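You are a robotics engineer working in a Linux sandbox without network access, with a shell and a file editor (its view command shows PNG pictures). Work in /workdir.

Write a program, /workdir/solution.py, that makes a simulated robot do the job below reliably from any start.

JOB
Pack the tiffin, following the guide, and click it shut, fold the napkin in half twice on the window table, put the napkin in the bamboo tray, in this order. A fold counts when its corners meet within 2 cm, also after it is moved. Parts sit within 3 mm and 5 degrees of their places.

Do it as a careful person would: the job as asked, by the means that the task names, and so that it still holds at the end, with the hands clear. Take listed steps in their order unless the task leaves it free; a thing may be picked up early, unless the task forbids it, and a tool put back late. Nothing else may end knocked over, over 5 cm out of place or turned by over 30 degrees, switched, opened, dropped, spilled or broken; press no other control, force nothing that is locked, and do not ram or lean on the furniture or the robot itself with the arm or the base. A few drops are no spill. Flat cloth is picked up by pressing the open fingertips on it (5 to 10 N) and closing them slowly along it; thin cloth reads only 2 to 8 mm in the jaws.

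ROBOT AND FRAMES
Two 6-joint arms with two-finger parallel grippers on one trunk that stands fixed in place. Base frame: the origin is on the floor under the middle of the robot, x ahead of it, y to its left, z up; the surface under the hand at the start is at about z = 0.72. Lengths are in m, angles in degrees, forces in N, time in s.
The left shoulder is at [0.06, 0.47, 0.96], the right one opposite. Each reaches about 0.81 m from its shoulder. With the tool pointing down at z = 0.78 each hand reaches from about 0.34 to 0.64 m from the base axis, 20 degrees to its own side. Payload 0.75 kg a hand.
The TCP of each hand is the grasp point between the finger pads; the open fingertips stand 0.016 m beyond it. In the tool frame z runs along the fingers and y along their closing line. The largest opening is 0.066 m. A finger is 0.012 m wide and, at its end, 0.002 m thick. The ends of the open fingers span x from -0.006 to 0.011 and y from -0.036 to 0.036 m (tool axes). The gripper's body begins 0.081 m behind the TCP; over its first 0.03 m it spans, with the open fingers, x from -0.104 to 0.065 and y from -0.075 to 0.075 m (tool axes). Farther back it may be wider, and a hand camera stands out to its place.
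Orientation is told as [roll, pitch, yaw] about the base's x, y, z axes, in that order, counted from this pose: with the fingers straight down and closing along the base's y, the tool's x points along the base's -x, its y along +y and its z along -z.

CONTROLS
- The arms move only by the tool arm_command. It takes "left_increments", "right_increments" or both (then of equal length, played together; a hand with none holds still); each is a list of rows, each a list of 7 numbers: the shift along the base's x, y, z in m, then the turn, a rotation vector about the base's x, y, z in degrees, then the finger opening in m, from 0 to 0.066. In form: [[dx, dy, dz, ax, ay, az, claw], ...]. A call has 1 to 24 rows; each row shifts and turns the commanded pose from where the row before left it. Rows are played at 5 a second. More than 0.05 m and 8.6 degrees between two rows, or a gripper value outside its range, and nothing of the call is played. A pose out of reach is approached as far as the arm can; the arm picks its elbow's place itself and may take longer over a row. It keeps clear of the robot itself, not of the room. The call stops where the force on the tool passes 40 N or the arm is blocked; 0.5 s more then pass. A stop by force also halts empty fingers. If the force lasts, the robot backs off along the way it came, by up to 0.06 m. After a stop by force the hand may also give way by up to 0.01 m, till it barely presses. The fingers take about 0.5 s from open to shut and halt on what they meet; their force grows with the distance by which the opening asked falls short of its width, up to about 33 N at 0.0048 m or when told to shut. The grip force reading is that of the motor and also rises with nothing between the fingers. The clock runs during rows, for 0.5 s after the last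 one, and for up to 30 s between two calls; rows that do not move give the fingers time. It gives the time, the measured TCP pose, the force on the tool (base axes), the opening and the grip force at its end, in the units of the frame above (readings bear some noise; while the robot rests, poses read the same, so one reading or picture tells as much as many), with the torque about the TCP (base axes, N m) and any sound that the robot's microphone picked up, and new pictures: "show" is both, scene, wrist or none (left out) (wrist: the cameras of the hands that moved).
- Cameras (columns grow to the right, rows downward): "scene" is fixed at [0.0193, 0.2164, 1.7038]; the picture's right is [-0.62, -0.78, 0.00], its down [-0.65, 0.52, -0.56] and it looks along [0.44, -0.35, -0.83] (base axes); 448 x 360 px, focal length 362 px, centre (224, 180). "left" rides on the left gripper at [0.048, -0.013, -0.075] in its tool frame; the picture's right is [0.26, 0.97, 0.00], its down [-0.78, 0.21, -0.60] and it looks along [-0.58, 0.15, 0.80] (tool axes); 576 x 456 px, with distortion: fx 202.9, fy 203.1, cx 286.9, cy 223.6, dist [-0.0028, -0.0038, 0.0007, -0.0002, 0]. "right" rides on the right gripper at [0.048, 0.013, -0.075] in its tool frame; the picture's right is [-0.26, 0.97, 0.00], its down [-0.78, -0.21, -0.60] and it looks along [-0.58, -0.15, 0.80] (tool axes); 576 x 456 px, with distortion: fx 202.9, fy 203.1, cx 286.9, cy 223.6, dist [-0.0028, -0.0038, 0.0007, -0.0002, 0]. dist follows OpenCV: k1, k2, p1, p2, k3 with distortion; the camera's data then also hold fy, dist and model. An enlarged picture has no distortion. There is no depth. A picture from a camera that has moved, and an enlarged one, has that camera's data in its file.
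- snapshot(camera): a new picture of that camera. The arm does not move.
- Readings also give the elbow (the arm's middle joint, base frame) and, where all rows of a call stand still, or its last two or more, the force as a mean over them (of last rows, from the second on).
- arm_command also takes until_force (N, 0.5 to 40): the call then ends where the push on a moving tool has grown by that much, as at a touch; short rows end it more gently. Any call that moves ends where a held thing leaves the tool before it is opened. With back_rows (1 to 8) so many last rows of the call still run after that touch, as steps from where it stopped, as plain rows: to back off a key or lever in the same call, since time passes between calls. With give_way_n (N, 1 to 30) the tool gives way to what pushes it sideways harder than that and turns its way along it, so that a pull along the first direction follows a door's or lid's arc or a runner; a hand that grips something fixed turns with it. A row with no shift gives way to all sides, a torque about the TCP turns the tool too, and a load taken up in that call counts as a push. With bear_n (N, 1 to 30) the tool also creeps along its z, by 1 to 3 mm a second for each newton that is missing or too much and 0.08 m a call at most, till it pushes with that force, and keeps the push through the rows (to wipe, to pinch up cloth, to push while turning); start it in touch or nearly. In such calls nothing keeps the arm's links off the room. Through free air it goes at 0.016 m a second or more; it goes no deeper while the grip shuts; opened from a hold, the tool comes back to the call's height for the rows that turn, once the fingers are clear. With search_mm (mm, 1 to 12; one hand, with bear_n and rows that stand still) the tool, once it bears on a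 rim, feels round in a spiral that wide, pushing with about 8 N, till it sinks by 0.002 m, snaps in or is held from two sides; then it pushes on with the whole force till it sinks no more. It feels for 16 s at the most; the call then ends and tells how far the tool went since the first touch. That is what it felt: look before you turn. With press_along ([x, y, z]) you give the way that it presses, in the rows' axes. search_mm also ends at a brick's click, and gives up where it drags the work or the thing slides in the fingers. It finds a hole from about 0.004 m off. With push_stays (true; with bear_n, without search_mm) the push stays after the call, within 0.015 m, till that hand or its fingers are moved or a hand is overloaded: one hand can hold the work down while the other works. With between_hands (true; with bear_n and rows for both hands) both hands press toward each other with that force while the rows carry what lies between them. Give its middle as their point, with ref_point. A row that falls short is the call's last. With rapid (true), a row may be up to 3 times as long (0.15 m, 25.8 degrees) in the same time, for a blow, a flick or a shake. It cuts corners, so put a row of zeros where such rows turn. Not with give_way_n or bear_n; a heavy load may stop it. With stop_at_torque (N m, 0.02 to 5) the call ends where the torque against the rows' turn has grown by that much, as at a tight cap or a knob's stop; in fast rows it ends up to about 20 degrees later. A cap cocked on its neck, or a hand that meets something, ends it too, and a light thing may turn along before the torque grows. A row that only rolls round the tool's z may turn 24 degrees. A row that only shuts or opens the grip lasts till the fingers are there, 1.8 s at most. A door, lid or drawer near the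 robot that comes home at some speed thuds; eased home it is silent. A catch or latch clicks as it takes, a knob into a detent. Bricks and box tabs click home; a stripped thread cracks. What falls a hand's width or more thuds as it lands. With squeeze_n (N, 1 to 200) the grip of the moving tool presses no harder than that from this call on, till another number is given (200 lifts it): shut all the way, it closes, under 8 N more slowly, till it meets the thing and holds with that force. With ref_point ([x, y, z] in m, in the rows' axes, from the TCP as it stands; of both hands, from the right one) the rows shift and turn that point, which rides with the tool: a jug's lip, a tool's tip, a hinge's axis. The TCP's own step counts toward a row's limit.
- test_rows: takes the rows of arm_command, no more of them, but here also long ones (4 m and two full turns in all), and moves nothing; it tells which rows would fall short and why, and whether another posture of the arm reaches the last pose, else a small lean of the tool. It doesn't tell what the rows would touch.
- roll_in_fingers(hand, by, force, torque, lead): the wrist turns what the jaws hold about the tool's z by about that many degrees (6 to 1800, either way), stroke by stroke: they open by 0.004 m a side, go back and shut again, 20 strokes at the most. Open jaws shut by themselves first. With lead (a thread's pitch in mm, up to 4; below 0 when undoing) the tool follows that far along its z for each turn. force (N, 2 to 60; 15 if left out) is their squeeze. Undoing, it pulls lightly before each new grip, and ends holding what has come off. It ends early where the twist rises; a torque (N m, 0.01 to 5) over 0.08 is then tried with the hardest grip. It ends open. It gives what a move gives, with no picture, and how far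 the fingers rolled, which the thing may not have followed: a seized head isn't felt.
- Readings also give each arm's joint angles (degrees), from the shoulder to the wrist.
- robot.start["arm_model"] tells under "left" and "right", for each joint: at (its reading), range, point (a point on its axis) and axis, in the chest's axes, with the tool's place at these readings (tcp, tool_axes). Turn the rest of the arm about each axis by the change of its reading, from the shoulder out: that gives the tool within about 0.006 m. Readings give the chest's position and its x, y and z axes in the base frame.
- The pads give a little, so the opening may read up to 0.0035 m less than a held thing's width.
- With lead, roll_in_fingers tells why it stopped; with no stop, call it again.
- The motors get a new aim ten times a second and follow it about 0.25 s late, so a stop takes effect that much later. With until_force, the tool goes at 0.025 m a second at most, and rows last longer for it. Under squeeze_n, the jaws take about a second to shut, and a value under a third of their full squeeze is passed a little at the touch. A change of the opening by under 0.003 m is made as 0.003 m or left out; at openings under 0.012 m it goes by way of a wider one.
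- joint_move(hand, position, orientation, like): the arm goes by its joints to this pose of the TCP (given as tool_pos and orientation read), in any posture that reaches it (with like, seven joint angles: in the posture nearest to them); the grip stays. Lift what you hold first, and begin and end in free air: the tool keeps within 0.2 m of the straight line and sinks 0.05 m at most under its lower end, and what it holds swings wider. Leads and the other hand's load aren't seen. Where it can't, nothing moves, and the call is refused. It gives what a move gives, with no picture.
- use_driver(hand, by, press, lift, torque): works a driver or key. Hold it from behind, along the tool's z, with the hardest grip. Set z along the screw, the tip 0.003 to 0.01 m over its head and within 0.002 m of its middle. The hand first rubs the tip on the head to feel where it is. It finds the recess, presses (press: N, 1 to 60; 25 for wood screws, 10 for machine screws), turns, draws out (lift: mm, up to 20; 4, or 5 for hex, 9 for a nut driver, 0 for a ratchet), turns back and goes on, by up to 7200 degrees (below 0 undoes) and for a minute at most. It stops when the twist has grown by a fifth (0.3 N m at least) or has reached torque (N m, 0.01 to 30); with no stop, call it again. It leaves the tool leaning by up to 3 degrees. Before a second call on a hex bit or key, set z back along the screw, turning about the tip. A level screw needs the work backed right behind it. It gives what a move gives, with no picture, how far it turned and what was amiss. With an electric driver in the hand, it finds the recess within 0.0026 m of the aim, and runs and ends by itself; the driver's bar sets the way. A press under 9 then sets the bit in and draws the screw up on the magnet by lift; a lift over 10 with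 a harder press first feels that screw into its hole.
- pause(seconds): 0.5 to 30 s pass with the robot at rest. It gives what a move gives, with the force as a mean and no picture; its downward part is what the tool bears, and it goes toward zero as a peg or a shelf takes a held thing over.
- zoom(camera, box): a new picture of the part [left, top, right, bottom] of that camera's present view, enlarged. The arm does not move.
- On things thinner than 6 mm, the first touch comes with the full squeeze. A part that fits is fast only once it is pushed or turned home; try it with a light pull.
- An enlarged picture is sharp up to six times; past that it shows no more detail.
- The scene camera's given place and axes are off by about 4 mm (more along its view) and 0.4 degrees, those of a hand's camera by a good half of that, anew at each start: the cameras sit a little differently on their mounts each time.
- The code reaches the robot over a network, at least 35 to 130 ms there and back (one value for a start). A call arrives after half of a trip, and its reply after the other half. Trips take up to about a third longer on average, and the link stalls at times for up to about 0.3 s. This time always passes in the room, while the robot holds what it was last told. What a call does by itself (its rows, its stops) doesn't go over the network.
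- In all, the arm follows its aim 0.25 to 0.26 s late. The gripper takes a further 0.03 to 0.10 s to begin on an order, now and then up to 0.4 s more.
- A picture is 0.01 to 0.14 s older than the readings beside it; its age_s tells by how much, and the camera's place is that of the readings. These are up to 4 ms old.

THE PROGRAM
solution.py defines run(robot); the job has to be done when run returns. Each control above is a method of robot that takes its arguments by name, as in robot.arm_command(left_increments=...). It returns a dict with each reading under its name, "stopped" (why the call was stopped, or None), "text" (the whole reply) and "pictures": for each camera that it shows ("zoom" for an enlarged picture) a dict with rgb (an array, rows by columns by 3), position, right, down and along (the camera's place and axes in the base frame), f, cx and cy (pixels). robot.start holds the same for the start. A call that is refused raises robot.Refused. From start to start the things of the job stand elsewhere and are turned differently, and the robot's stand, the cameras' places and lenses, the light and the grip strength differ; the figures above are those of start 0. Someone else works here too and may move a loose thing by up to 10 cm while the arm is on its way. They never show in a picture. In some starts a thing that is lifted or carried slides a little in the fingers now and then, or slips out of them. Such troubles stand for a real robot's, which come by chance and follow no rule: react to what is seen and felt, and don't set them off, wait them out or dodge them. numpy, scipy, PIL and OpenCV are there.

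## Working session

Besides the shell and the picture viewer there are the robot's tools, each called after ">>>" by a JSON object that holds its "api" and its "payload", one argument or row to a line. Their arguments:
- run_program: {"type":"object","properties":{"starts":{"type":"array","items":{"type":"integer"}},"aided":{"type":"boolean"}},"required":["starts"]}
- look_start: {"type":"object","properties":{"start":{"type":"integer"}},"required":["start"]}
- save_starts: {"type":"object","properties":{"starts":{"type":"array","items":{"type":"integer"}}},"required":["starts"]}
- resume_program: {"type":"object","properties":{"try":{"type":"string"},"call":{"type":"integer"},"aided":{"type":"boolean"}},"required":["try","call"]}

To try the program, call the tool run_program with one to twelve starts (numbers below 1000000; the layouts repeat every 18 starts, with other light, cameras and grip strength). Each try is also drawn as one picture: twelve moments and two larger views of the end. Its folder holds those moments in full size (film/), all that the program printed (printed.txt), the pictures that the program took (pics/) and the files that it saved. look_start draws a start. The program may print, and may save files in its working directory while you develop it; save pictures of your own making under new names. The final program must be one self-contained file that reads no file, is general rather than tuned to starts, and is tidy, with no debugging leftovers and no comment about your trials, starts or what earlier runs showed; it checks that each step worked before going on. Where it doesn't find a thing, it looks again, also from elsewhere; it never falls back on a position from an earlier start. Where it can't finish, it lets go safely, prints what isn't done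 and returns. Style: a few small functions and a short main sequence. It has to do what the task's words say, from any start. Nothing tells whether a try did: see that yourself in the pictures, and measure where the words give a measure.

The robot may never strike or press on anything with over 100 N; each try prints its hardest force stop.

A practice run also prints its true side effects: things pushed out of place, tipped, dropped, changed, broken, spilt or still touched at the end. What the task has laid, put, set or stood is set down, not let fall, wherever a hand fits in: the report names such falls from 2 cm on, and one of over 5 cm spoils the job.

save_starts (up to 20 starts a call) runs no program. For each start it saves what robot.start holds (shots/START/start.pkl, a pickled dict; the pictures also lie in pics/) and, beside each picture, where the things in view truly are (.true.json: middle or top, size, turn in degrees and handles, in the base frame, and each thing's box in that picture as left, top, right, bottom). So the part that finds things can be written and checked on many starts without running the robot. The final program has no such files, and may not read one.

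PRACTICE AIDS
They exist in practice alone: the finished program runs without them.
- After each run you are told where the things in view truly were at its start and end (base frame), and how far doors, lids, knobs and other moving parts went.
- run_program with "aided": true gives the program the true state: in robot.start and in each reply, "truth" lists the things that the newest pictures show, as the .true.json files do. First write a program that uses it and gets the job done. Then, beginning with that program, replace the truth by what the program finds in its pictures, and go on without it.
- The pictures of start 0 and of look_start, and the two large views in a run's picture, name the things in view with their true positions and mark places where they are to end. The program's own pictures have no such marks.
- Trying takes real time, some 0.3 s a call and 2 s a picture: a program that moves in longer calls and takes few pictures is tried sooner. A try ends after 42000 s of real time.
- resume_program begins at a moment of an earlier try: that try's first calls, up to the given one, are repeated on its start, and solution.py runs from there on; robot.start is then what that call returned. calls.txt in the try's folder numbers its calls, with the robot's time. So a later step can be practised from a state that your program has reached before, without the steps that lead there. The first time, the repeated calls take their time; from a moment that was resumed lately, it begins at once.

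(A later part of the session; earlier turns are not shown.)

```bash
cd /workdir && cat src/30_view.py src/55_survey.py src/90_main.py; cat t_common.py t_h.py t55.py t58.py build.sh
```

```text
# ---------------------------------------------------------------- pictures

# One finger in tool axes, y counted outward from the jaw's face: its outline, and the
# three straight edges that the hand camera sees against the room.
FINGER_PARTS = ([(0.009, 0, 0.016), (-0.001, 0, 0.016), (0.009, 0.002, 0.016),
                 (-0.023, 0.004, -0.055), (0.019, 0.003, -0.036), (0.019, 0.021, -0.036)],
                [(0.026, 0.003, -0.041), (0.026, 0.028, -0.041), (-0.021, 0.004, -0.05), (0.026, 0.006, -0.06),
                 (0.026, 0.028, -0.06), (-0.018, 0.005, -0.078), (0.018, 0.028, -0.074)])
FINGER_EDGES = np.array([[(-0.0011, -0.0006, 0.0144), (-0.0209, 0.0045, -0.0447)],
                         [(0.0087, -0.0003, 0.0153), (-0.0005, -0.0007, 0.0144)],
                         [(0.0083, 0.0018, 0.0155), (0.0170, 0.0168, -0.0247)]])


def finger_points(points, side, width):
    return (np.asarray(points) + [0, width / 2, 0]) * [1, side, 1]


class View:
    """A picture without distortion, and the true place of its camera."""

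    def __init__(self, picture, arm=None):
        self.f, self.middle = picture["f"], np.array([picture["cx"], picture["cy"]]) - 0.5
        rgb = np.asarray(picture["rgb"], np.float32)
        if picture.get("dist") is not None:
            lens = [np.array([[self.f, 0, self.middle[0]], [0, fy, self.middle[1]], [0, 0, 1]])
                    for fy in (picture.get("fy", self.f), self.f)]
            rgb = cv2.undistort(rgb, lens[0], np.array(picture["dist"], float), None, lens[1])
        self.rgb = cv2.GaussianBlur(rgb, (0, 0), 0.7)
        self.pos = np.array(picture["position"], float)
        self.rot = Rotation.from_matrix(np.transpose([picture[k] for k in ("right", "down", "along")])).as_matrix()
        self.free = np.zeros(rgb.shape[:2], np.float32)
        self.free[3:-3, 3:-3] = 1
        self.layers = np.dstack([self.tints(), 0.5 * self.warmth(), 0.25 * np.log(self.light() + 20)])
        self.arm = arm
        if arm:
            self.q, self.width = arm.q, arm.width
            pos, rot, _ = arm.forward(self.q)
            self.seat = (self.pos - pos) @ rot, rot.T @ self.rot
            self.place(arm.offsets, arm.mount)
            for side in (-1, 1):
                for part in FINGER_PARTS:
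                    self.hide(self.from_tool(finger_points(part, side, self.width)), self.f / 50)

    def place(self, offsets, mount):
        self.tcp, self.tool, _ = self.arm.forward(self.q + offsets)
        self.pos = self.tcp + self.tool @ (self.seat[0] + mount[:3])
        self.rot = self.tool @ turn(mount[3:]) @ self.seat[1]

    def from_tool(self, points):
        return self.tcp + points @ self.tool.T

    def project(self, points):
        local = (points - self.pos) @ self.rot
        return self.f * local[..., :2] / np.maximum(local[..., 2:], 1e-3) + self.middle

    def ground(self, pixels, z):
        """Where the rays of these pixels meet the level z."""
        flat = (np.asarray(pixels) - self.middle) / self.f
        rays = np.concatenate([flat, np.ones_like(flat[..., :1])], -1) @ self.rot.T
        return self.pos + rays * (z - self.pos[2]) / np.minimum(rays[..., 2:], -1e-3)

    def hide(self, points, margin=0):
        """Mark what lies behind the hull of these points as not seen."""
        hull = cv2.convexHull(np.int32(np.clip(self.project(points), -3000, 3000)))
        cv2.fillConvexPoly(self.free, hull, 0)
        cv2.polylines(self.free, [hull], True, 0, 1 + int(2 * margin))

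    def light(self):
        return self.rgb.mean(2)

    def warmth(self):
        """From about -0.3 (the board) over 0 (steel) and 0.4 (wood) to 0.7 (a laddoo)."""
        return (self.rgb[..., 0] - self.rgb[..., 2]) / (self.rgb[..., 0] + self.rgb[..., 2] + 10)

    def tints(self):
        """Red against blue and green against both, in units of the light around."""
        red, green, blue = np.moveaxis(self.rgb, 2, 0)
        around = cv2.blur(self.light(), (31, 31)) + 30
        return np.dstack([(red - blue) / around, (2 * green - red - blue) / around])


def look(arm):
    """A new view from a hand's camera."""
    return View(arm.robot.snapshot(camera=arm.side)["pictures"][arm.side], arm)


def overview(robot, centre, half):
    """An enlarged view from the scene camera of what lies this near to a point."""
    scene = View(robot.start["pictures"]["scene"])
    pixels = scene.project(centre + half * np.array([heading(a) for a in np.arange(8) * np.pi / 4]))
    size = scene.rgb.shape[1::-1]
    box = [*np.clip(pixels.min(0), 0, size), *np.clip(pixels.max(0), 0, size)]
    return View(robot.zoom(camera="scene", box=[float(side) for side in box])["pictures"]["zoom"])


def sample(image, pixels):
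    """An image's values at pixels of any shape; zero outside it."""
    if image.ndim == 3:
        return np.stack([sample(image[..., k], pixels) for k in range(image.shape[2])], -1)
    return map_coordinates(image, [pixels[..., 1], pixels[..., 0]], order=1)


def normals(pixels, inside):
    """Unit normals of a convex outline in a picture, pointing away from a pixel inside."""
    along = np.gradient(pixels, axis=0)
    across = unit(along[:, ::-1] * [1, -1] + 1e-9)
    return across * np.sign(((pixels - inside) * across).sum(1, keepdims=True))


def find_edges(image, pixels, outward, reach, least):
    """The steepest step within reach of each pixel along its normal, and whether it is clear.

    A grey image has to rise outward. In a view's layers any change counts, but growing light less.
    """
    steps = np.arange(-reach - 1.5, reach + 1.6, 0.5)
    profile = sample(image, pixels[:, None] + outward[:, None] * steps[:, None])
    rise = profile[:, 4:] - profile[:, :-4]
    if rise.ndim == 3:
        rise[..., -1] = np.minimum(rise[..., -1], 0.4 * rise[..., -1])
        rise = np.linalg.norm(rise, axis=2)
    best, rows = rise[:, 1:-1].argmax(1) + 1, np.arange(len(pixels))
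    before, peak, after = rise[rows, best - 1], rise[rows, best], rise[rows, best + 1]
    shift = steps[best + 2] + 0.25 * (after - before) / np.maximum(2 * peak - before - after, 1e-6)
    clear = (peak > least) & (peak >= np.maximum(before, after))
    return pixels + outward * np.where(clear, shift, 0)[:, None], clear


def finger_marks(view, reach):
    """Points on the fingers' edges in tool axes, the pixels that show them, and their normals."""
    points, found, across, light = [], [], [], view.light()
    for side in (-1, 1):
        inside = view.project(view.from_tool(finger_points((0.002, 0.003, -0.005), side, view.width)))
        for (a, b), count in zip(FINGER_EDGES, (10, 4, 10)):
            edge = finger_points(a + (b - a) * np.linspace(0.2, 0.8, count)[:, None], side, view.width)
            pixels = view.project(view.from_tool(edge))
            outward = normals(pixels, inside)
            pixels, clear = find_edges(np.sqrt(light), pixels, outward, reach, 1.0)
            points.append(edge[clear]), found.append(pixels[clear]), across.append(outward[clear])
    return np.vstack(points), np.vstack(found), np.vstack(across)


# Per view: its place from the board's middle, its height, the hand's turn and lean in degrees, the opening.
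BOARD_VIEWS = [(0.02, 0.17, 0.98, 0, -15, 0.066), (0.02, -0.12, 0.98, 0, -15, 0.04), (-0.03, -0.12, 0.93, -70, 0, 0.066),
               (-0.03, -0.02, 0.93, -100, 0, 0.04), (-0.05, 0.05, 0.93, 80, 0, 0.066), (0.02, 0.2, 0.92, 20, 0, 0.04)]
MORE_VIEWS = [(0.08, 0.3, 0.94, 30, 10, 0.066), (0.0, 0.3, 0.94, -40, 0, 0.066), (0.1, 0.05, 0.94, 0, 0, 0.066),
              (-0.08, 0.05, 0.94, 0, 0, 0.066), (0.03, -0.25, 0.94, -20, 0, 0.066)]


def survey_board(arm, board, places=BOARD_VIEWS):
    views = []
    for x, y, z, yaw, lean, arm.opening in places:
        rot = hand_pose(*np.radians([yaw, lean, yaw]))
        arm.move(*arm.reaching(at(board[:2] + [x, y], z) + rot @ TIP, rot))
        views.append(look(arm))
    return views


def take_stock(arm):
    """Find the board, calibrate the arm on it, and find all things there; give also the views."""
    board = find_board(View(arm.robot.snapshot(camera="scene")["pictures"]["scene"]))
    views = survey_board(arm, board)
    bench = Bench(arm, calibrate(views, board)[0])
    for places in ([], MORE_VIEWS):
        more, bench.things = survey_board(arm, bench.board, places), []
        for kind, shape in SHAPES.items():
            bench.things += bench.search(kind, views + more, bench.board[:2] + [0.02, 0.05], (0.29, 0.45), bench.things)[:shape.count]
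        missing = [kind for kind, shape in SHAPES.items() if len(bench.all(kind)) < shape.count]
        if not missing:
            return bench, views
    raise Trouble(f"not all is to be found: {', '.join(missing)}")


def park(arm):
    """Take a hand up and out of the other's way."""
    side, arm.opening = np.sign(arm.shoulder[1]), OPEN
    if arm.tip[2] < 0.92:
        arm.move(*arm.reaching(at(arm.tip, 0.93), arm.rot))
    arm.move(*arm.reaching(np.array([0.31, 0.33 * side, 0.95]), hand_pose(0.5 * side)))


def retire(arm):
    """Let go of anything still held just over the table, and park."""
    try:
        if arm.opening < 0.005 and 0.0005 < arm.width:
            arm.robot.arm_command(**{f"{arm.side}_increments": [[0, 0, -0.02, 0, 0, 0, 0]] * 16}, until_force=12)
            arm.read(arm.robot.pause(seconds=0.5))
            arm.grip(min(arm.width + 0.015, OPEN), 3)
            lift_off([arm], 0.016)
        park(arm)
    except (Trouble, arm.robot.Refused) as trouble:
        print(f"The {arm.side} hand is not parked ({trouble})")


# Per view: its place, the hand's turn and lean in degrees, the opening.
TABLE_VIEWS = {"right": [(0.36, 0.0, 0.9, -90, 0, 0.066), (0.36, 0.04, 0.92, 40, 0, 0.066)],
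               "left": [(0.36, 0.02, 0.96, -90, 0, 0.066), (0.45, 0.06, 0.9, -120, 0, 0.04), (0.33, -0.06, 0.92, -50, 15, 0.066),
                        (0.33, 0.08, 0.95, 0, 0, 0.04), (0.38, 0.12, 0.86, 70, 0, 0.066)]}


def calibrate_both(left, bench, views):
    """Calibrate the arms together, on the board and on the napkin's checks."""
    for arm in (bench.arm, left):
        views = views + survey_board(arm, np.zeros(3), TABLE_VIEWS[arm.side])
        park(arm)
    bench.board = calibrate(views, bench.board)[0]


# ---------------------------------------------------------------- the job

def run(robot):
    left, right = Arm(robot, "left"), Arm(robot, "right")
    undone = ["pack the tiffin", "fold the napkin twice", "put the napkin in the tray"]
    try:
        park(left)
        bench, views = take_stock(right)
        pack_tiffin(bench)
        undone.pop(0)
        calibrate_both(left, bench, views)
        box = fold_napkin(left, right, bench.board[0] - TABLE_EDGE)
        undone.pop(0)
        stow_napkin(left, bench, box)
        undone.pop(0)
    except (Trouble, robot.Refused) as trouble:
        print(f"Not done: {'; '.join(undone)} ({trouble})")
    for arm in (left, right):
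        retire(arm)

import pickle, os
np.set_printoptions(suppress=True,precision=3,linewidth=200)
NAME={'laddoo sweet':'laddoo','roti roll':'roti','red tiffin tin':'red tin','green tiffin tin':'green tin','yellow rice tin':'yellow tin','tiffin lid':'lid','bamboo tray':'tray'}
D=np.radians
class Dev:
    def __init__(s,robot,state=None):
        s.robot=robot; s.T=[]; s.log=[]; s.last=''
        if hasattr(robot,'arm_command'):
            inner=robot.arm_command
            def logged(**o):
                r=inner(**o); odd=[l for l in r['text'].split('\n') if l.strip() and not l.startswith(('left_','right_','chest','t:','heard: snap','left joints allow','right joints allow','stops so far'))]
                if odd and odd[0][:25]!=s.last: print('  !! t=%.1f'%r['t'],[l[:110] for l in odd])
                s.last=odd[0][:25] if odd else s.last
                return r
            robot.arm_command=logged
        if state:
            st=pickle.load(open(state,'rb')); now=robot.start; robot.start=dict(now,arm_model=st['model']); s.T=st['T']; s.board=st['board']
        s.R,s.L=Arm(robot,'right'),Arm(robot,'left'); s.note(robot.start)
        if state: s.R.offsets,s.R.mount=st['R']; s.L.offsets,s.L.mount=st['L']; s.R.opening=st.get('opening',OPEN)
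    def note(s,r):
        new=r.get('truth',[]); s.T=[o for o in s.T if o['name'] not in [n['name'] for n in new]]+new
    def look(s,arm=None,tag=''):
        arm=arm or s.R; r=s.robot.snapshot(camera=arm.side); s.note(r); s.log.append(dict(tag=tag,side=arm.side,q=arm.q.copy(),width=arm.width,pic=r['pictures'][arm.side],truth=r.get('truth'))); return View(r['pictures'][arm.side],arm)
    def scene(s,P=None,half=0.1):
        if P is None: r=s.robot.snapshot(camera='scene')
        else:
            s.sv=v=View(s.robot.snapshot(camera='scene')['pictures']['scene']) if not hasattr(s,'sv') else s.sv; u=v.project(np.array(P)); h=half*v.f/np.linalg.norm(v.pos-P)
            r=s.robot.zoom(camera='scene',box=[max(0,u[0]-h*1.25),max(0,u[1]-h),min(448,u[0]+h*1.25),min(360,u[1]+h)])
        s.note(r); return r
    def true(s,name): return [o for o in s.T if name in (NAME.get(o['name']),o['name']) and o['name']!='tray']
    def show(s,name): print('   truth',name,[(o['centre'],o.get('yaw'),o.get('tilt')) for o in s.true(name)])
    def thing(s,o):
        tb=s.true('blue board')[0]; k=NAME[o['name']]
        p=on_board(s.board,(at(o['centre'],0)-at(tb['centre'],0))@turn(D(tb['yaw']+90)*UP)); p[2]=o['foot_top_z'][0]+SHAPES[k].height
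        return Thing(k,p,D(o['yaw']+90))
    def calib(s):
        R=s.R; b=find_board(View(s.robot.start['pictures']['scene'])); V=[]
        for dx,dy,z,yaw,lean,w in [(0.02,0.17,0.98,0,-15,.066),(0.02,-0.12,0.98,0,-15,.04),(-0.03,-0.12,0.92,-70,0,.066),(-0.03,-0.02,0.92,-100,0,.04),(-0.05,0.05,0.92,80,0,.066),(0.02,0.2,0.9,20,0,.04)]:
            R.opening=w; R.move(at(b[:2]+[dx,dy],z),hand_pose(D(yaw),D(lean),D(yaw))); V.append(s.look(tag='survey'))
        s.board,n,e=calibrate(V,b); s.V=V; print('calib',n,round(e,2))
    def st(s,tag='',arm=None):
        A=arm or s.R; r=A.reply; print(tag,'pos',(A.pos*1e3).round(1),'tilt',np.degrees(A.rot[:2,2]).round(1),'F',A.force,'w',A.width,'gf',r[A.side+'_grip_force'],r['stopped'],[l for l in r['text'].split('\n') if not l.startswith(('left','right','chest','t:'))])
    def save(s):
        pickle.dump(dict(model=s.robot.start['arm_model'],T=s.T,board=s.board if hasattr(s,'board') else None,R=(s.R.offsets,s.R.mount),L=(s.L.offsets,s.L.mount),log=s.log,opening=s.R.opening),open('state.pkl','wb'))
def corners(d):
    return np.array(d.true('napkin')[0]['own_corners'])
def nap(d,tag=''):
    if not d.true('napkin'): return
    o=d.true('napkin')[0]; print('   nap',tag,(np.array(o['own_corners'])*1e3).round().astype(int).tolist(),o['top_z'],o['lies_open'])
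def calibL(d):
    L,R=d.L,d.R; V=list(d.V)
    for x,y,z,yaw in [(0.36,0.0,0.9,-90),(0.36,0.04,0.92,40)]:
        R.move(*R.reaching(np.array([x,y,z]),hand_pose(D(yaw)))); V.append(d.look(R,tag='right'))
    R.move(np.array([.3,-.42,.95]),hand_pose(0))
    for x,y,z,yaw,lean,w in [(0.36,0.02,0.96,-90,0,.066),(0.45,0.06,0.9,-120,0,.04),(0.33,-0.06,0.92,-50,15,.066),(0.33,0.08,0.95,0,0,.04),(0.38,0.12,0.86,70,0,.066)]:
        L.opening=w; L.move(np.array([x,y,z]),hand_pose(D(yaw),D(lean),D(yaw))); V.append(d.look(L,tag='left'))
    d.board,n,e=calibrate(V,d.board); print('calibL',n,round(e,2))
def mine(d,p):
    tb=d.true('blue board')[0]; p=np.array(p,float)
    return on_board(d.board,(p-at(tb['centre'],0))@turn(D(tb['yaw']+90)*UP))

def P(x,y,z): return np.array([x,y,z],float)
X,Y=P(1,0,0),P(0,1,0)
def shot(d,tag,pic=True):
    if pic: d.scene(P(.38,-.05,.75),.25)
    nap(d,tag); print('     L',(d.L.tip*1e3).round(),d.L.width,'R',(d.R.tip*1e3).round(),d.R.width,d.L.reply['stopped'] or d.R.reply['stopped'] or '')
def hook(d):
    def look(arm):
        v=d.look(arm); nap(d); return v
    globals()['look']=look
DRY=bool(os.environ.get('DRY'))
def hooks(d):
    L,R=d.L,d.R; d.ims=[]; d.stage=1; m=lambda v:str((np.array(v)*1e3).round().astype(int).tolist()).replace(' ',''); p=lambda *a:print(*a,end=' ')
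    def add(im,tag):
        im=cv2.resize(im[...,::-1].clip(0,255).astype(np.uint8),(280,224)); cv2.putText(im,tag,(3,14),0,.5,(255,0,0),2); d.ims.append(im); n=(len(d.ims)+4)//5
        cv2.imwrite('m.png',np.vstack([np.hstack((d.ims+[d.ims[0]*0]*5)[5*i:5*i+5]) for i in range(n)]))
    def cam(A,tag): add(d.look(A,tag).rgb[20:360,75:500],tag)
    def pic(tag,h=.12): add(d.scene(at(corners(d).mean(0),.74),h)['pictures']['zoom']['rgb'],tag)
    def mx(): c=corners(d); return round(1e3*max(np.linalg.norm(u-q) for u in c for q in c))
    def pairs(way):
        c=corners(d); B=np.array([heading(way),heading(way+np.pi/2)]); i=np.argsort(c@heading(way)); a,b=sorted(i[:2]),sorted(i[2:]); d.order=(a,b)
        return m([B@(c[a[1]]-c[a[0]]),B@(c[b[1]]-c[b[0]])])
    def four(way):
        c=corners(d); B=np.array([heading(way),heading(way+np.pi/2),UP]); a,b=getattr(d,'order',([0,3],[1,2])); return m((c[a]-c[b].mean(0))@B.T)
    def dbg(tag,*a):
        if DRY:
            if tag in('face','back','far','set','up','folded','mishap'): print(tag,*['%s %s q%s l%d'%(A.side[0],m(A.tip),np.degrees(A.q).round().astype(int),np.degrees(np.arccos(-A.rot[2,2]))) for A in (L,R)],a if tag=='mishap' else '')
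            return
        if tag=='survey': return p('box',*([m(a[0].middle[:2]),round(np.degrees(a[0].angle))] if d.stage!=2 else []),m(a[0].sides))
        if tag=='hover': return np.linalg.norm(list(a[0].values()))>.008 and p('hov',m([v[:2] for v in a[0].values()]))
        if tag=='pressed': return p(''.join('%s%+.0f'%(A.side[0],v*1e3) for A,v in a[0].items()))
        if tag=='shut': return p('w',*['%.1f'%(A.width*1e3) for A in a[0]])
        if tag=='level': return 0 and p('~'+''.join('%s%+.1f/%+.1f'%(A.side[0],np.degrees(v),np.degrees(A.rot[2,1]-v)) for A,v in zip(*a)))
        if tag=='pinched':
            for A in (L,R):
                view=d.look(A,tag); x,y=(wrap(stripes(view,A.tip+s*.04*a[0],a[0],.021)-s*(.04+.016),CHECKS) for s in(-1,1)); p('<%s%+.0f,%.0f>'%(A.side[0],(x+y)/2*1e3,(.032+y-x)*1e3))
            return
        if tag=='see': return cam(a[1],a[0]) if len(a)>1 else None
        if tag=='hang': d.look(L); c=corners(d); return p('hang',m([c[1,2]-c[2,2],c[0,2]-c[3,2]]))
        if tag=='table': return p('table',m(a[0][1]),'%.1f %.0f'%(np.degrees(a[1]),a[2]))
        if tag=='slid': return p('slid',m(a[0][:2]))
        if tag=='face': d.look(L,tag); return p('face %.1f'%(L.width*1e3))
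        if tag=='back': return p('back',pairs(a[1]))
        if tag=='end': return p('end',m(a[0]))
        if tag=='far': c=corners(d); d.k=c[:,2].argsort()[:2]; d.c=c[d.k].mean(0); return p('Rw %.1f'%(R.width*1e3),'far',m(a[0][:2]),round(np.degrees(a[1])))
        if tag=='set': cam(L,tag); return p('moved',m((corners(d)[d.k].mean(0)-d.c)[:2]),'b%.0f'%np.degrees(-L.rot[:,2]@heading(a[1])),'set',four(a[1]))
        if tag=='up': a[0] is L and cam(L,tag); return a[0] is L and p('up',four(a[1]))
        if tag=='folded': cam(L,tag); return print('\n  F2',four(a[1]),'MAX',mx(),'seen',m([(a[2]-a[0])@heading(a[1]+x) for x in(0,np.pi/2)]))
        if tag=='raised': cam(R,tag); return p('w%.1f'%(R.width*1e3),*([four(np.pi/2)] if d.stage==3 else []))
        if tag=='entry':
            t=mine(d,d.true('bamboo tray')[0]['centre']); return gap(t,a[0].pos)>.01 and p('TRAYMOVED',m(t-a[0].pos))
        if tag=='mishap':
            pic(tag,.2); print('MISHAP',a[0]); d.mishaps=getattr(d,'mishaps',0)+1
            if d.mishaps>globals().get('RETRIES',0): raise Trouble('stop')
            return
        if tag=='left':
            d.look(R if d.stage==3 else L)
            if d.stage==1: pic('fold1',.18); print('\n  F1',pairs(a[0]+np.pi/2))
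            if d.stage==2: pic('turned'); p('turned',four(np.pi/2))
            if d.stage==3: cam(R,'tray'); print('TRAY',four(np.pi/2),'MAX',mx(),m((corners(d).mean(0)-d.true('bamboo tray')[0]['centre'])),'t=%.0f'%R.reply['t'])
            d.stage+=1
    def look(arm): return d.look(arm)
    globals().update(DEBUG=dbg,look=look)
    if DRY:
        y=float(os.environ.get('YAW',0)); bx=lambda p,s,a:Box(p,np.array(s),a,turn(a*UP).T[:2]); d.boxes=[bx(P(*eval(os.environ.get('AT','.4,.07')),.72),(.26,.26),y),bx(P(.417,.01,.72),(.13,.26),FIRST_WAY+y/3),bx(P(.40,.045,.72),(.13,.13),SECOND_WAY+np.pi/2),bx(START_OF_WAY,(.13,.13),np.pi)]
        class Fake:
            def __init__(s,*a): pass
            def box(s,n): return d.boxes.pop(0)
            def recentre(s,b): return b.middle
        def srv(arm,guess,near=0,inner=survey):
            b=d.boxes[0]; print('survey',m(guess),m(b.middle),round(np.degrees(near))); return inner(arm,b.middle,near)
        globals().update(survey=srv,Cloth=Fake,stripes=lambda *a:0,hem=lambda *a:0,weave=lambda v,p,w:w,table_edge=lambda arm:(arm.move(*arm.reaching(P(.38,.28,.9),hand_pose(0))),(P(.45,float(os.environ.get('Y',.3)),TABLE_Z),0))[1])
def resumed(robot,folder):
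    import glob
    VAR=eval(open('/workdir/var.txt').read()); k=int(open('/workdir/k.txt').read()); open('/workdir/k.txt','w').write(str(k+1)); V=VAR[k%len(VAR)]; print(V,end=' '); globals().update(V)
    r=robot.snapshot(camera='scene'); b=lambda T:np.array([o for o in T if o['name']=='blue board'][0]['centre'])
    f=min(glob.glob('/workdir/runs/%s_start*/state.pkl'%folder),key=lambda f:np.linalg.norm(b(pickle.load(open(f,'rb'))['T'])-b(r['truth'])))
    d=Dev(robot,f); d.note(r); hooks(d)
    for A in (d.L,d.R): A.opening=A.width*(A.width>.005)
    return d
def run(robot):
    d=Dev(robot); L,R=d.L,d.R; hooks(d)
    try:
        park(L)
        if DRY: park(R); near=float(os.environ.get('NEAR',.21)); bench=Bench(R,P(near+.22,-.47,0)); bench.things=[Thing('tray',P(*eval(os.environ.get('TRAY','.36,-.28')),.749),0)]; globals().update(inspect=lambda b,t:look_down(b,t.pos,.8))
        else:
            bench,views=take_stock(R); calibrate_both(L,bench,views); d.board=bench.board; near=bench.board[0]-TABLE_EDGE; print('near %.3f'%near,end=' ')
        stow_napkin(L,bench,fold_napkin(L,R,near))
        for A in (L,R): retire(A)
    except Trouble as e: print('TROUBLE',e)
    finally: d.save()
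TILT=0; PATH=((-0.115,0.765),(-0.075,0.767),(0.015,0.758),(0.045,0.742))
def run(robot):
    d=resumed(robot,open('/workdir/from.txt').read().strip()); L,R=d.L,d.R; m=lambda v:str((np.array(v)*1e3).round().astype(int).tolist()).replace(' ','')
    def four(tag,pic=False):
        v=d.look(R,tag); c=corners(d); B=np.array([heading(-np.pi/2),heading(0),UP])
        if not hasattr(d,'k'): d.k=c[:,2].argsort()
        print(tag,m((c[d.k[1:]]-c[d.k[0]])@B.T),'M%d'%round(1e3*max(np.linalg.norm(u-q) for u in c for q in c)),'@',m(c[d.k[0],:2]),end=' ')
        if pic: add(v.rgb[20:360,75:500],tag)
    def add(im,tag):
        im=cv2.resize(im[...,::-1].clip(0,255).astype(np.uint8),(340,272)); cv2.putText(im,tag,(3,14),0,.5,(255,0,0),2); d.ims.append(im); n=(len(d.ims)+3)//4
        cv2.imwrite('m.png',np.vstack([np.hstack((d.ims+[d.ims[0]*0]*4)[4*i:4*i+4]) for i in range(n)]))
    globals()['DEBUG']=lambda *a:None
    try:
        tray=d.thing(d.true('bamboo tray')[0]); arm=R; R.opening=OPEN
        box,_=survey(R,START_OF_WAY,np.pi); four('start'); print(d.k)
        ahead=box.angle+np.pi/2; inw=-box.axes[1]
        pose=hover({arm:tip_pose(box.middle+box.sides[1]/2*box.axes[1]+SIDE*box.axes[0],hand_pose(ahead+np.pi/2))},box)[arm]
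        edge=pose[0]+pose[1]@TIP; rot=pose[1]
        arm.opening=O; rot=leaning(LEAN,ahead+np.pi)@rot; c,sn=np.cos(LEAN),np.sin(LEAN)
        press_on({arm:tip_pose(edge+(PIN-O/2*c)*inw+O/2*sn*UP,rot)},tilt=TILT*rot[:,1]@inw); pass
        widths=[*np.arange(arm.opening-.004,0.0105,-0.004),0,0]
        t0=arm.tip; play({arm:[[*LEAD*c*inw,0,0,0,w] for w in widths]+[[0]*7]*2},**PRESS); arm.opening=0.0; print('went',m((arm.tip-t0)@inw),end=' ')
        lift_off([arm],0.01); four('raised'); print('w %.1f'%(R.width*1e3))
        inward=wrap(tray.yaw,np.pi/2)-np.pi/2; diag=inward+DIAG; holds={arm:(np.zeros(3),rot)}; t0=arm.tip
        def pic(tag,p,h=.12): add(d.scene(p,h)['pictures']['zoom']['rgb'],tag)
        carry(holds,ahead,[(at(t0,.76),0,0),(at(t0-.02*heading(diag),.83),0,0),(at(t0-.03*heading(diag),.92),0,0)],0.015); four('hang'); print('len',m(arm.tip-corners(d)[d.k[0]])); pic('hang',arm.tip-.08*UP)
        for k,(dd,z) in enumerate(PATH):
            carry(holds,ahead,[(at(tray.pos+dd*heading(diag),z),wrap(inward-ahead),BK*k/len(PATH))],0.01)
            if k in SHOW: four('s%d'%k); print(m(corners(d)[d.k[0]]-at(tray.pos,.733))); pic('s%d'%k,at(tray.pos,.77))
        [(setattr(arm,'opening',o),sweep({arm:[(arm.pos+a*heading(inward)+r*UP,arm.rot)]},.005)) for o,a,r in((.008,.004,.006),(.014,.012,.014),(.014,.01,.015))]; arm.move(arm.pos+0.1*UP); four('end'); add(d.scene(at(tray.pos,.74),.12)['pictures']['zoom']['rgb'],'end')
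    except Trouble as e: print('TROUBLE',e)
#!/bin/bash
# usage: build.sh [tail]   (default: src/90_main.py)
cd /workdir; cat src/[1-8]*.py > lib.py; cat lib.py ${1:-src/90_main.py} > solution.py; python3 -m py_compile solution.py
```

```bash
cd /workdir && cat src/50_things.py; cat dry.py | head -150
```

```text
# ---------------------------------------------------------------- things

def ring(radius, z=0.0, count=72):
    angles = np.linspace(0, 2 * np.pi, count, endpoint=False)
    return np.c_[radius * np.cos(angles), radius * np.sin(angles), np.full(count, z)]


TIN_RADIUS, LADDOO_RADIUS, TRAY_HALF = 0.056, 0.0185, 0.095
FLOOR, NESTING = 0.003, 0.005                  # a tin's floor over its foot; how deep it sits in the one below
ROTI = np.vstack([ring(0.0125, end, 36)[:, [2, 0, 1]] * [1, 1, 0.82] for end in (-0.033, 0.033)])
LADDOO = np.vstack([ring(LADDOO_RADIUS * np.cos(a), LADDOO_RADIUS * np.sin(a), 40) for a in np.linspace(-1.1, 1.5, 20)])
TRAY = ring(0.01, 0, 30) + np.sign(ring(0.01, 0, 30).round(9)) * (TRAY_HALF - 0.01)
WALL, SPOT = ring(TIN_RADIUS, -0.018), ring(0.005, 0, 6)

# body: points whose hull is the outline; height: of their origin over the foot; top: over the origin;
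# core and radius: the plan, as half the sides of a rectangle and a margin round it;
# skin: points that show its colour; hue: red less green, and green less blue, as shares of the light.
Shape = namedtuple("Shape", "count body height top core radius skin hue")
SHAPES = {
    "tray": Shape(1, TRAY, 0.020, 0, (0.085, 0.085), 0.01, ring(0.05, -0.016, 12), (0.06, 0.12)),
    "yellow tin": Shape(1, ring(TIN_RADIUS), 0.046, 0, (0, 0), TIN_RADIUS, WALL, (0.11, 0.18)),
    "red tin": Shape(1, ring(TIN_RADIUS), 0.046, 0, (0, 0), TIN_RADIUS, WALL, (0.34, 0)),
    "green tin": Shape(1, ring(TIN_RADIUS), 0.052, 0, (0, 0), TIN_RADIUS, WALL, (-0.21, 0.1)),
    "lid": Shape(1, ring(TIN_RADIUS), 0.009, 0.022, (0, 0), TIN_RADIUS, ring(0.035, 0.002, 12), (0.01, 0.01)),
    "roti": Shape(3, ROTI, 0.010, 0.010, (0.029, 0.008), 0.004, SPOT, (0.04, 0.085)),
    "laddoo": Shape(4, LADDOO, 0.0168, 0.014, (0, 0), LADDOO_RADIUS, SPOT, (0.12, 0.19)),
}
RESTING = np.array([0.02, 0.02, 0.0007, 0.002, 0.002, 0.5])      # how far a first guess may be off


class Thing:
    def __init__(self, kind, pos, yaw=0.0):
        self.kind, self.pos, self.rot = kind, np.array(pos, float), turn(yaw * UP)
        self.shape, self.body, self.support = SHAPES[kind], SHAPES[kind].body, 0.0
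        self.small, self.tries = self.shape.count > 1, 0

    @property
    def yaw(self):
        return bearing(self.rot[:, 0])

    def distance(self, points):
        """How far points lie outside it, or outside the column below it."""
        local = (points - self.pos) @ turn(self.yaw * UP)
        beside = np.linalg.norm(np.maximum(np.abs(local[..., :2]) - self.shape.core, 0), axis=-1) - self.shape.radius
        above = local[..., 2] - self.shape.top
        return np.where((beside > 0) & (above > 0), np.hypot(beside, above), np.maximum(beside, above))

    def points(self):
        return self.pos + self.body @ self.rot.T

    def outline(self, view, count=60):
        """Points spread evenly along its outline in a view: in its own axes, as pixels, their normals."""
        pixels = view.project(self.points())
        hull = cv2.convexHull(np.float32(pixels), returnPoints=False)[:, 0]
        hull = np.r_[hull, hull[0]]
        length = np.r_[0, np.cumsum(np.linalg.norm(np.diff(pixels[hull], axis=0), axis=1))]
        marks = (np.arange(count) + 0.5) / count * length[-1]
        own = np.transpose([np.interp(marks, length, axis) for axis in self.body[hull].T])
        pixels = view.project(self.pos + own @ self.rot.T)
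        return own, pixels, normals(pixels, view.project(self.pos))

    def marks(self, view, reach):
        """Its outline's points with a clear edge in reach; and how many are in sight at all."""
        own, pixels, outward = self.outline(view)
        seen = sample(view.free, pixels) > 0.5
        found, clear = find_edges(view.layers, pixels, outward, reach, 0.12)
        clear &= seen & (sample(view.free, found) > 0.5)
        return own[clear], found[clear], outward[clear], seen.sum()

    def fit(self, views, spread=RESTING, axes=np.eye(3), reach=0.006):
        """Move it onto the edges in these views; support tells what share of its outline they bear out."""
        pos, rot, x = self.pos, self.rot, np.zeros(6)

        def misses(x):
            self.pos, self.rot = pos + axes @ x[:3], turn(axes @ x[3:]) @ rot
            return np.concatenate([((view.project(self.pos + own @ self.rot.T) - found) * outward).sum(1)
                                   for view, (own, found, outward, _) in zip(views, marks)])

        def misfit(x):
            miss = misses(x)
            return np.r_[miss / np.sqrt(1 + (miss / softness) ** 2), 0.7 * x / spread]

        scales = [view.f / np.linalg.norm(view.pos - pos) for view in views]
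        for share in (1, 0.6, 0.3, 0.15, 0.15):
            marks = [self.marks(view, max(2.5, share * reach * scale)) for view, scale in zip(views, scales)]
            softness = max(0.8, share * reach * np.mean(scales) / 2)
            x = least_squares(misfit, x, x_scale=spread, max_nfev=8).x
        borne = np.abs(misses(x)) < max(1.0, 0.0008 * np.mean(scales))
        self.support = borne.sum() / max(25, sum(mark[3] for mark in marks))
        if self.small and borne.any():                               # one straight edge alone proves nothing
            self.support *= 1 - (unit(np.vstack([mark[0] for mark in marks])[borne] / self.body.max(0)).mean(0)[:2] ** 2).sum()
        return self

    def stain(self, views):
        """How far its colour in these views is from that of its kind."""
        colours, skin = [], self.pos + self.shape.skin
        for view in views:
            pixels, seen = view.project(skin), True
            if self.shape.skin is WALL:
                seen = (unit(view.pos - skin) * unit(WALL * [1, 1, 0])).sum(1) > 0.3
            colours.append(sample(view.rgb, pixels)[seen & (sample(view.free, pixels) > 0.5)])
        colours = np.vstack(colours)
        hues = -np.diff(colours) / (colours.sum(1, keepdims=True) + 20)
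        return np.linalg.norm(np.median(hues, 0) - self.shape.hue) if len(hues) > 4 else 0.08


def edge_field(views, plan, levels):
    """The edges that views show on a plan, as complex numbers: their strength, and twice their bearing."""
    total, weights = 0, 0.1
    for view in views:
        layers, seen = plan.lay(view, view.layers, levels)
        slope = (np.gradient(layers, axis=0) + 1j * np.gradient(layers, axis=1))
        steep = (view.pos[2] - levels) ** 2 / ((view.pos[2] - levels) ** 2 + ((plan.xy - view.pos[:2]) ** 2).sum(2))
        weight = cv2.erode(seen, disc(2)) * steep ** 2
        total, weights = total + weight * (slope ** 2).sum(2) / ((np.abs(slope) ** 2).sum(2) + 0.04 ** 2), weights + weight
    return total / weights


def candidates(kind, views, plan, floor, most):
    """Things of a kind at the places and turns where the views' edges suit its plan best."""
    shape, scores = SHAPES[kind], []
    field = edge_field(views, plan, floor + shape.height)
    yaws = np.radians({"roti": np.arange(0, 180, 10), "tray": np.arange(-45, 45, 3)}.get(kind, [0]))
    for yaw in yaws:
        local = plan.stencil(np.hypot(*shape.core) + shape.radius + 0.004, yaw)
        along, across = (np.sign(axis) * np.maximum(np.abs(axis) - half, 0) for axis, half in zip(local, shape.core))
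        band = np.abs(np.hypot(along, across) - shape.radius) < 0.0017
        twice = 2 * (np.arctan2(across, along) + yaw)
        scores.append(mean_under(field.real, band * np.cos(twice)) + mean_under(field.imag, band * np.sin(twice)))
    score, turns = np.max(scores, 0), np.argmax(scores, 0)
    peaks = np.argwhere((score == cv2.dilate(score, disc(5))) & (score > 0.15))
    peaks = sorted(map(tuple, peaks), key=lambda peak: -score[peak])[:most]
    return [Thing(kind, at(plan.xy[peak], floor[peak] + shape.height), yaws[turns[peak]]) for peak in peaks]


class Bench:
    """The board and the things on and round it, as last seen; of the stack, only its top and what lies in that."""
    HOLLOW = ("tray", "red tin", "green tin")

    def __init__(self, arm, board):
        self.arm, self.board, self.things, self.hold = arm, board, [], None

    def all(self, kind):
        return [thing for thing in self.things if thing.kind == kind]

    def contents(self, tin):
        return [thing for thing in self.things if thing.small and not tin.small and gap(thing.pos, tin.pos) < 0.05]

    def floor(self, xy, small=False):
        """The height on which a thing would stand at these points; a small one may lie in the tray or a tin."""
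        local = (xy - self.board[:2]) @ turn(self.board[2] * UP)[:2, :2]
        level = np.where((np.abs(local) < BOARD_HALF).all(-1), BOARD_Z, TABLE_Z)
        for thing in self.things:
            if small and thing.kind in self.HOLLOW:
                inside = thing.distance(np.concatenate([xy, 0 * xy[..., :1]], -1)) < -0.012
                level = np.maximum(level, inside * (thing.pos[2] - thing.shape.height + FLOOR))
        return level

    def overlap(self, thing, other):
        if thing.small and other.kind in self.HOLLOW:
            return False
        return other.distance(at(thing.pos, 0)) < min(thing.shape.radius + thing.shape.core[1], TIN_RADIUS) - 0.008

    def search(self, kind, views, centre, half, others, level=None):
        """The things of a kind that these views show near a point, apart from the others; the surest first."""
        plan, shape, found, kept = Plan(centre[:2], half, 0.002), SHAPES[kind], [], []
        floor = self.floor(plan.xy, shape.count > 1) if level is None else np.full(plan.xy.shape[:2], level)
        for thing in candidates(kind, views, plan, floor, 6 + 6 * shape.count):
            if thing.stain(views) < 0.13:
                near = [view for view in views if gap(view.pos, thing.pos) < 1.7 * (view.pos[2] - thing.pos[2])]
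                found.append((thing.fit(near or views).support - 3 * max(0, thing.stain(views) - 0.04), thing))
        DEBUG("search", kind, found)
        for merit, thing in sorted(found, key=lambda entry: -entry[0]):
            if merit > (0.45 if thing.small else 0.2) and not any(self.overlap(thing, other) for other in others + kept):
                kept.append(thing)
        return kept

    def seek(self, thing, views, half):
        """The likeliest sighting of a thing near where it was, or None."""
        others = [other for other in self.things if gap(other.pos, thing.pos) > (0 if thing.small else 0.05)]
        foot = thing.pos[2] - thing.shape.height
        found = self.search(thing.kind, views, thing.pos, half, others, foot if foot > BOARD_Z + 0.02 and not thing.small else None)
        return found[0] if found else None

    def update(self, thing, sighting):
        for food in self.contents(thing):
            food.pos = food.pos + at(sighting.pos - thing.pos, 0)
        thing.pos, thing.rot, thing.support = sighting.pos, turn(sighting.yaw * UP), sighting.support

    def confirm(self, thing, view):
        """Find a thing again in a close view, where it was or near there; tell whether it is seen."""
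        guesses = [thing.pos]
        if thing.small and thing.pos[2] < BOARD_Z + 0.03:
            levels = set(self.floor(thing.pos[:2] + ring(0.02, 0, 8)[:, :2], True))
            guesses = [view.ground(view.project(thing.pos), level + thing.shape.height) for level in levels]
        sightings = [Thing(thing.kind, pos, thing.yaw).fit([view], reach=reach) for pos in guesses for reach in (0.003, 0.008)]
        if max(sighting.support for sighting in sightings) < 0.65:
            sightings += [other for other in [self.seek(thing, [view], 0.14)] if other and other.support > 0.7]
        best = max(sightings, key=lambda sighting: sighting.support)
        DEBUG("confirm", thing, best)
        wedged = thing.kind == "roti" and thing.pos[2] > BOARD_Z + 0.03 and best.stain([view]) < 0.045   # its sides hardly show
        seen = best.support > (0.12 if wedged else 0.35)
        if seen:
            self.update(thing, best)
        return seen
"""kinematic dry run: python3 dry.py start [state.pkl]  (runs solution.py against a perfect arm, blank pictures)"""
import sys,pickle,copy,numpy as np,runpy,os,json
from scipy.spatial.transform import Rotation as Rot
G=runpy.run_path('solution.py'); Arm=G['Arm']
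from scipy.spatial import cKDTree
def bx(x,y,z): return np.stack(np.meshgrid(*[np.linspace(a,b,int(abs(b-a)/.008)+2) for a,b in (x,y,z)]),-1).reshape(-1,3)
HAND=np.vstack([bx((.03,.065),(-.035,.035),(-.06,-.11)),bx((-.03,.03),(-.075,.075),(-.07,-.11)),bx((-.035,.035),(-.035,.035),(-.11,-.22)),bx((-.104,0),(-.03,.03),(-.081,-.11)),bx((-.16,0),(-.03,.03),(-.12,-.16)),bx((-.02,.025),(-.03,.03),(-.03,-.07))])
class Robot:
    Refused=Exception
    def __init__(s,start,state=None):
        s.start=pickle.load(open(f'/workdir/shots/{start%18}/start.pkl','rb')); s.t=0; s.calls=0
        s.start['truth']=json.load(open(f'/workdir/shots/{start%18}/pics/000_scene.true.json'))['things']
        if state:
            st=pickle.load(open(state,'rb')); s.start['arm_model']=st['model']; s.start.pop('truth')
        s.A={k:Arm(s,k) for k in('left','right')}
        if state:
            for e in st['log']: s.A[e['side']].q=e['q']
        s.cmd={k:a.forward(a.q)[:2] for k,a in s.A.items()}; s.w={k:.066 for k in s.A}; s.start.update(s.reply())
    def reply(s):
        r=dict(stopped=None,text='',t=s.t,pictures=dict(s.start['pictures']))
        for k,a in s.A.items():
            p,R,_=a.forward(a.q); q=np.zeros(7); q[a.JOINTS]=np.degrees(a.q)
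            r.update({k+'_tool_pos':p,k+'_orientation':Rot.from_matrix(R@G['DOWN_POSE']).as_euler('xyz',degrees=True),k+'_joint angles':q,k+'_width':max(s.w[k],.002),k+'_ft_force':[0,0,0],k+'_ft_torque':[0,0,0],k+'_grip_force':0})
        return r
    def arm_command(s,**o):
        s.calls+=1; n=0
        n=max(len(o.get(k+'_increments',[])) for k in s.A); assert n<=24; worst=[1,1,1]
        for i in range(n):
          pts=[a.forward(a.q)[0]+HAND@a.forward(a.q)[1].T for a in s.A.values()]; P=np.vstack(pts)
          worst=np.minimum(worst,[cKDTree(pts[0]).query(pts[1][::3],distance_upper_bound=.05)[0].min(),np.r_[1,P[P[:,2]<.9,0]].min()-.18,np.r_[1,P[P[:,1]<.28,2]].min()-.72])
          for k,a in s.A.items():
            for row in o.get(k+'_increments',[])[i:i+1]:
                assert np.linalg.norm(row[:3])<=.05 and np.linalg.norm(row[3:6])<=8.6 and 0<=row[6]<=.066,row
                p,R=s.cmd[k]; s.cmd[k]=(p+row[:3],Rot.from_rotvec(row[3:6],degrees=True).as_matrix()@R); s.w[k]=row[6]
                q=a.inverse(*s.cmd[k],a.q)
                if q is not None: a.q=a.q+np.sign(q-a.q)*np.maximum(np.abs(q-a.q)-a.FRICTION,0)
        if (worst<[.02,.008,.008]).any(): print('  [near! call %d hands %.0f trunk %.0f table %.0f]'%(s.calls,*np.minimum(worst*1e3,99)))
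        s.t+=n*.2+.6; return s.reply()
    def snapshot(s,camera): return s.reply()
    def zoom(s,camera,box): return s.reply()
r=Robot(int(sys.argv[1]),sys.argv[2] if len(sys.argv)>2 else None); os.makedirs('/tmp/dry',exist_ok=True); os.chdir('/tmp/dry')
G['run'](r); print('dry ok',r.t,r.calls)
```

```bash
cd /workdir
for s in 3 5 11 26 23 18; do echo -n "$s: "; python3 cm.py 129_start$s | tr ' ' '\n' | grep -i "folded\|lset\|lup" | tr '\n' ' '; echo; done; python3 cm.py 121_start28 | tail -c 400; cat var.txt k.txt from.txt
```

```text
3: 182lset 186lup 201lfolded 
5: 175lset 179lup 192lfolded 
11: 181lset 185lup 198lfolded 
26: 183lset 187lup 201lfolded 
23: 191lset 195lup 208lfolded 
18: 183lset 187lup 200lfolded 
121_start28 4r 6r 8r 10r 13r 15r 18r 20r 24l 26l 28l 30l 32l 36l 38l 42l 43r 57l 58r 60lpinched 61rpinched 66l 72l 78l 80l 82l 84l 107l 116lface 145r 166rraised 170l 177lset 181lup 192lfolded 196l 198l 220l 226r 228r 230r 233r 250rraised 254rdown 259r 260rtray
[dict(SIDE=-.045,PIN=.025,O=.034,LEAD=.0025,LEAN=0,BK=.2,DIAG=.785,SHOW=(1,2,3,4,6),PATH=((-0.15,0.92),(-0.10,0.89),(-0.07,.875),(-.035,.855),(0.005,0.82),(0.045,0.78),(0.07,0.742)))]
1121
```

```bash
cd /workdir && cat > t59.py <<'E'
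INS=.016; DEPTH=.025; TILT=.025; O=.034; LEAD=.0025; GO=1; YAWS=1; PATH=((-0.135,0.765),(-0.075,0.767),(0.015,0.758),(0.04,0.742)); BK=.2
def run(robot):
    d=resumed(robot,open('/workdir/from.txt').read().strip()); L,R=d.L,d.R; m=lambda v:str((np.array(v)*1e3).round().astype(int).tolist()).replace(' ','')
    def four(tag,way,pic=False):
        v=d.look(R,tag); c=corners(d); B=np.array([heading(way),heading(way+np.pi/2),UP])
        if not hasattr(d,'k'): d.k=c[:,2].argsort()
        print(tag,m((c[d.k[1:]]-c[d.k[0]])@B.T),'M%d'%round(1e3*max(np.linalg.norm(u-q) for u in c for q in c)),end=' ')
        if pic: add(v.rgb[20:360,75:500],tag)
    def add(im,tag):
        im=cv2.resize(im[...,::-1].clip(0,255).astype(np.uint8),(340,272)); cv2.putText(im,tag,(3,14),0,.5,(255,0,0),2); d.ims.append(im); n=(len(d.ims)+3)//4
        cv2.imwrite('m.png',np.vstack([np.hstack((d.ims+[d.ims[0]*0]*4)[4*i:4*i+4]) for i in range(n)]))
    globals()['DEBUG']=lambda *a:None
    try:
        park(L); tray=d.thing(d.true('bamboo tray')[0]); arm=R; R.opening=OPEN; way=D(-65)
        c=corners(d); corner=at(mine(d,c.mean(0)),TABLE_Z); rot=hand_pose(way+YAWS*np.pi/2)
        R.move(*R.reaching(corner+.16*UP,rot)); R.move(*R.reaching(corner+.075*UP,rot))
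        seen,way=find_corner(d.look(R),corner,way,1); print('seen',m((seen-corner)[:2]),round(np.degrees(way)),end=' '); four('start',way,True)
        rot=hand_pose(way+YAWS*np.pi/2); inw=-heading(way); edge=beside(seen,way,0,INS)
        arm.opening=O; press_on({arm:tip_pose(edge+(DEPTH-O/2)*inw,rot)},tilt=TILT*rot[:,1]@inw)
        widths=[*np.arange(arm.opening-.004,0.0105,-0.004),0,0]
        play({arm:[[*LEAD*inw,0,0,0,w] for w in widths]+[[0]*7]*2},**PRESS); arm.opening=0.0
        lift_off([arm],0.01); print('\n w %.1f'%(R.width*1e3),end=' '); four('raised',way,True)
        holds={arm:(np.zeros(3),rot)}; inward=wrap(tray.yaw,np.pi/2)-np.pi/2; side=.049*heading(inward+np.pi/2)
        carry(holds,way,[(at(arm.tip+.01*heading(way),TABLE_Z+.02),0,BK)])
        if GO:
            carry(holds,way,[(at(tray.pos+side+along*heading(inward),z),wrap(inward-way),BK) for along,z in PATH],.01); print('\n',end=' '); four('down',inward,True)
            slip_out([arm],inward); arm.move(arm.pos+.1*UP); four('end',inward); add(d.scene(at(tray.pos,.74),.12)['pictures']['zoom']['rgb'],'end')
    except Trouble as e: print('TROUBLE',e)
E
echo "[dict(DEPTH=.025),dict(DEPTH=.033,O=.042),dict(DEPTH=.025),dict(DEPTH=.025)]" > var.txt; echo 0 > k.txt; echo 129 > from.txt; cat t_common.py t_h.py t59.py > t.py; ./build.sh t.py; ls runs | tail -3
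```

```text
130_start28
131_start28
132_start28
```

>>> {"api": "resume_program", "payload": {
  "try": "129_start3",
  "call": 201,
  "aided": true
}}

```text
start 3: the program crashed; ended at 286 s after 1 calls; force stops 0; side effects: none; picture: runs/133_start3/film.png
truly, at the start (base frame, m): yellow rice tin middle [0.53, -0.465, 0.752], turned -90.0 degrees; roti roll middle [0.294, -0.465, 0.739], turned 0.0 degrees; roti roll middle [0.354, -0.465, 0.739], turned 0.0 degrees; roti roll middle [0.426, -0.442, 0.739], turned 148.0 degrees; laddoo sweet middle [0.501, -0.255, 0.747], turned -90.0 degrees; laddoo sweet middle [0.501, -0.33, 0.747], turned -90.0 degrees; laddoo sweet middle [0.593, -0.206, 0.747], turned 36.0 degrees; laddoo sweet middle [0.569, -0.33, 0.747], turned -90.0 degrees; red tiffin tin middle [0.335, -0.602, 0.752], turned -90.0 degrees; green tiffin tin middle [0.42, -0.728, 0.755], turned -90.0 degrees; tiffin lid middle [0.52, -0.615, 0.744], turned -90.0 degrees; napkin middle [0.433, 0.092, 0.72], its own corners [[0.309, 0.237, 0.721], [0.288, -0.022, 0.721], [0.55, -0.046, 0.721], [0.571, 0.213, 0.722]], 100% lying open; window table top [0.605, -0.45, 0.72], turned -90.0 degrees; tray top [0.367, -0.265, 0.733], turned -88.0 degrees; bamboo tray middle [0.367, -0.265, 0.739], turned -88.0 degrees; blue board middle [0.435, -0.49, 0.724], turned -90.0 degrees
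truly, at the end (base frame, m): yellow rice tin middle [0.53, -0.465, 0.752], turned -90.0 degrees; roti roll middle [0.294, -0.465, 0.739], turned 0.0 degrees; roti roll middle [0.354, -0.465, 0.739], turned 0.0 degrees; roti roll middle [0.426, -0.442, 0.739], turned 148.0 degrees; laddoo sweet middle [0.501, -0.255, 0.747], turned -90.0 degrees; laddoo sweet middle [0.501, -0.33, 0.747], turned -90.0 degrees; laddoo sweet middle [0.593, -0.206, 0.747], turned 36.0 degrees; laddoo sweet middle [0.569, -0.33, 0.747], turned -90.0 degrees; red tiffin tin middle [0.335, -0.602, 0.752], turned -90.0 degrees; green tiffin tin middle [0.42, -0.728, 0.755], turned -90.0 degrees; tiffin lid middle [0.52, -0.615, 0.744], turned -90.0 degrees; napkin middle [0.364, 0.197, 0.724], its own corners [[0.436, 0.151, 0.722], [0.436, 0.156, 0.721], [0.437, 0.155, 0.722], [0.441, 0.149, 0.721]], 26% lying open; window table top [0.605, -0.45, 0.72], turned -90.0 degrees; tray top [0.367, -0.265, 0.733], turned -88.0 degrees; bamboo tray middle [0.367, -0.265, 0.739], turned -88.0 degrees
{'DEPTH': 0.025} Traceback (most recent call last):
  File "<frozen runpy>", line 203, in _run_module_as_main
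  File "<frozen runpy>", line 88, in _run_code
  File "solution.py", line 1864, in run
    d=resumed(robot,open('/workdir/from.txt').read().strip()); L,R=d.L,d.R; m=lambda v:str((np.array(v)*1e3).round().astype(int).tolist()).replace(' ','')
  File "solution.py", line 1858, in resumed
    f=min(glob.glob('/workdir/runs/%s_start*/state.pkl'%folder),key=lambda f:np.linalg.norm(b(pickle.load(open(f,'rb'))['T'])-b(r['truth'])))
  File "solution.py", line 1858, in <lambda>
    f=min(glob.glob('/workdir/runs/%s_start*/state.pkl'%folder),key=lambda f:np.linalg.norm(b(pickle.load(open(f,'rb'))['T'])-b(r['truth'])))
                                                                                                                              ~^^^^^^^^^^^^
  File "solution.py", line 1857, in <lambda>
    r=robot.snapshot(camera='scene'); b=lambda T:np.array([o for o in T if o['name']=='blue board'][0]['centre'])
                                                          ~~~~~~~~~~~~~~~~~~~~~~~~~~~~~~~~~~~~~~~~~^^^
IndexError: list index out of range
```

```bash
cd /workdir && python3 - <<'E'
s=open('t_h.py').read()
s=s.replace("""b=lambda T:np.array([o for o in T if o['name']=='blue board'][0]['centre'])""","""nm=[o['name'] for o in r['truth'] if o['name'] in('blue board','yellow rice tin','red tiffin tin','bamboo tray')][0]; b=lambda T:np.array([o for o in T if o['name']==nm][0]['centre'])""")
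open('t_h.py','w').write(s)
s=open('t59.py').read()
s=s.replace("press_on({arm:tip_pose(edge+(DEPTH-O/2)*inw,rot)},tilt=TILT*rot[:,1]@inw)","pose=arm.reaching(edge+(DEPTH-O/2)*inw,rot,way+np.pi/2); rot=pose[1]; print('lean %.0f'%np.degrees(np.arccos(-rot[2,2])),end=' '); press_on({arm:pose},tilt=TILT*rot[:,1]@inw)")
s=s.replace("holds={arm:(np.zeros(3),rot)}","holds={arm:(np.zeros(3),rot)}")
open('t59.py','w').write(s)
E
echo 0 > k.txt; cat t_common.py t_h.py t59.py > t.py; ./build.sh t.py
```

```text
(no output)
```

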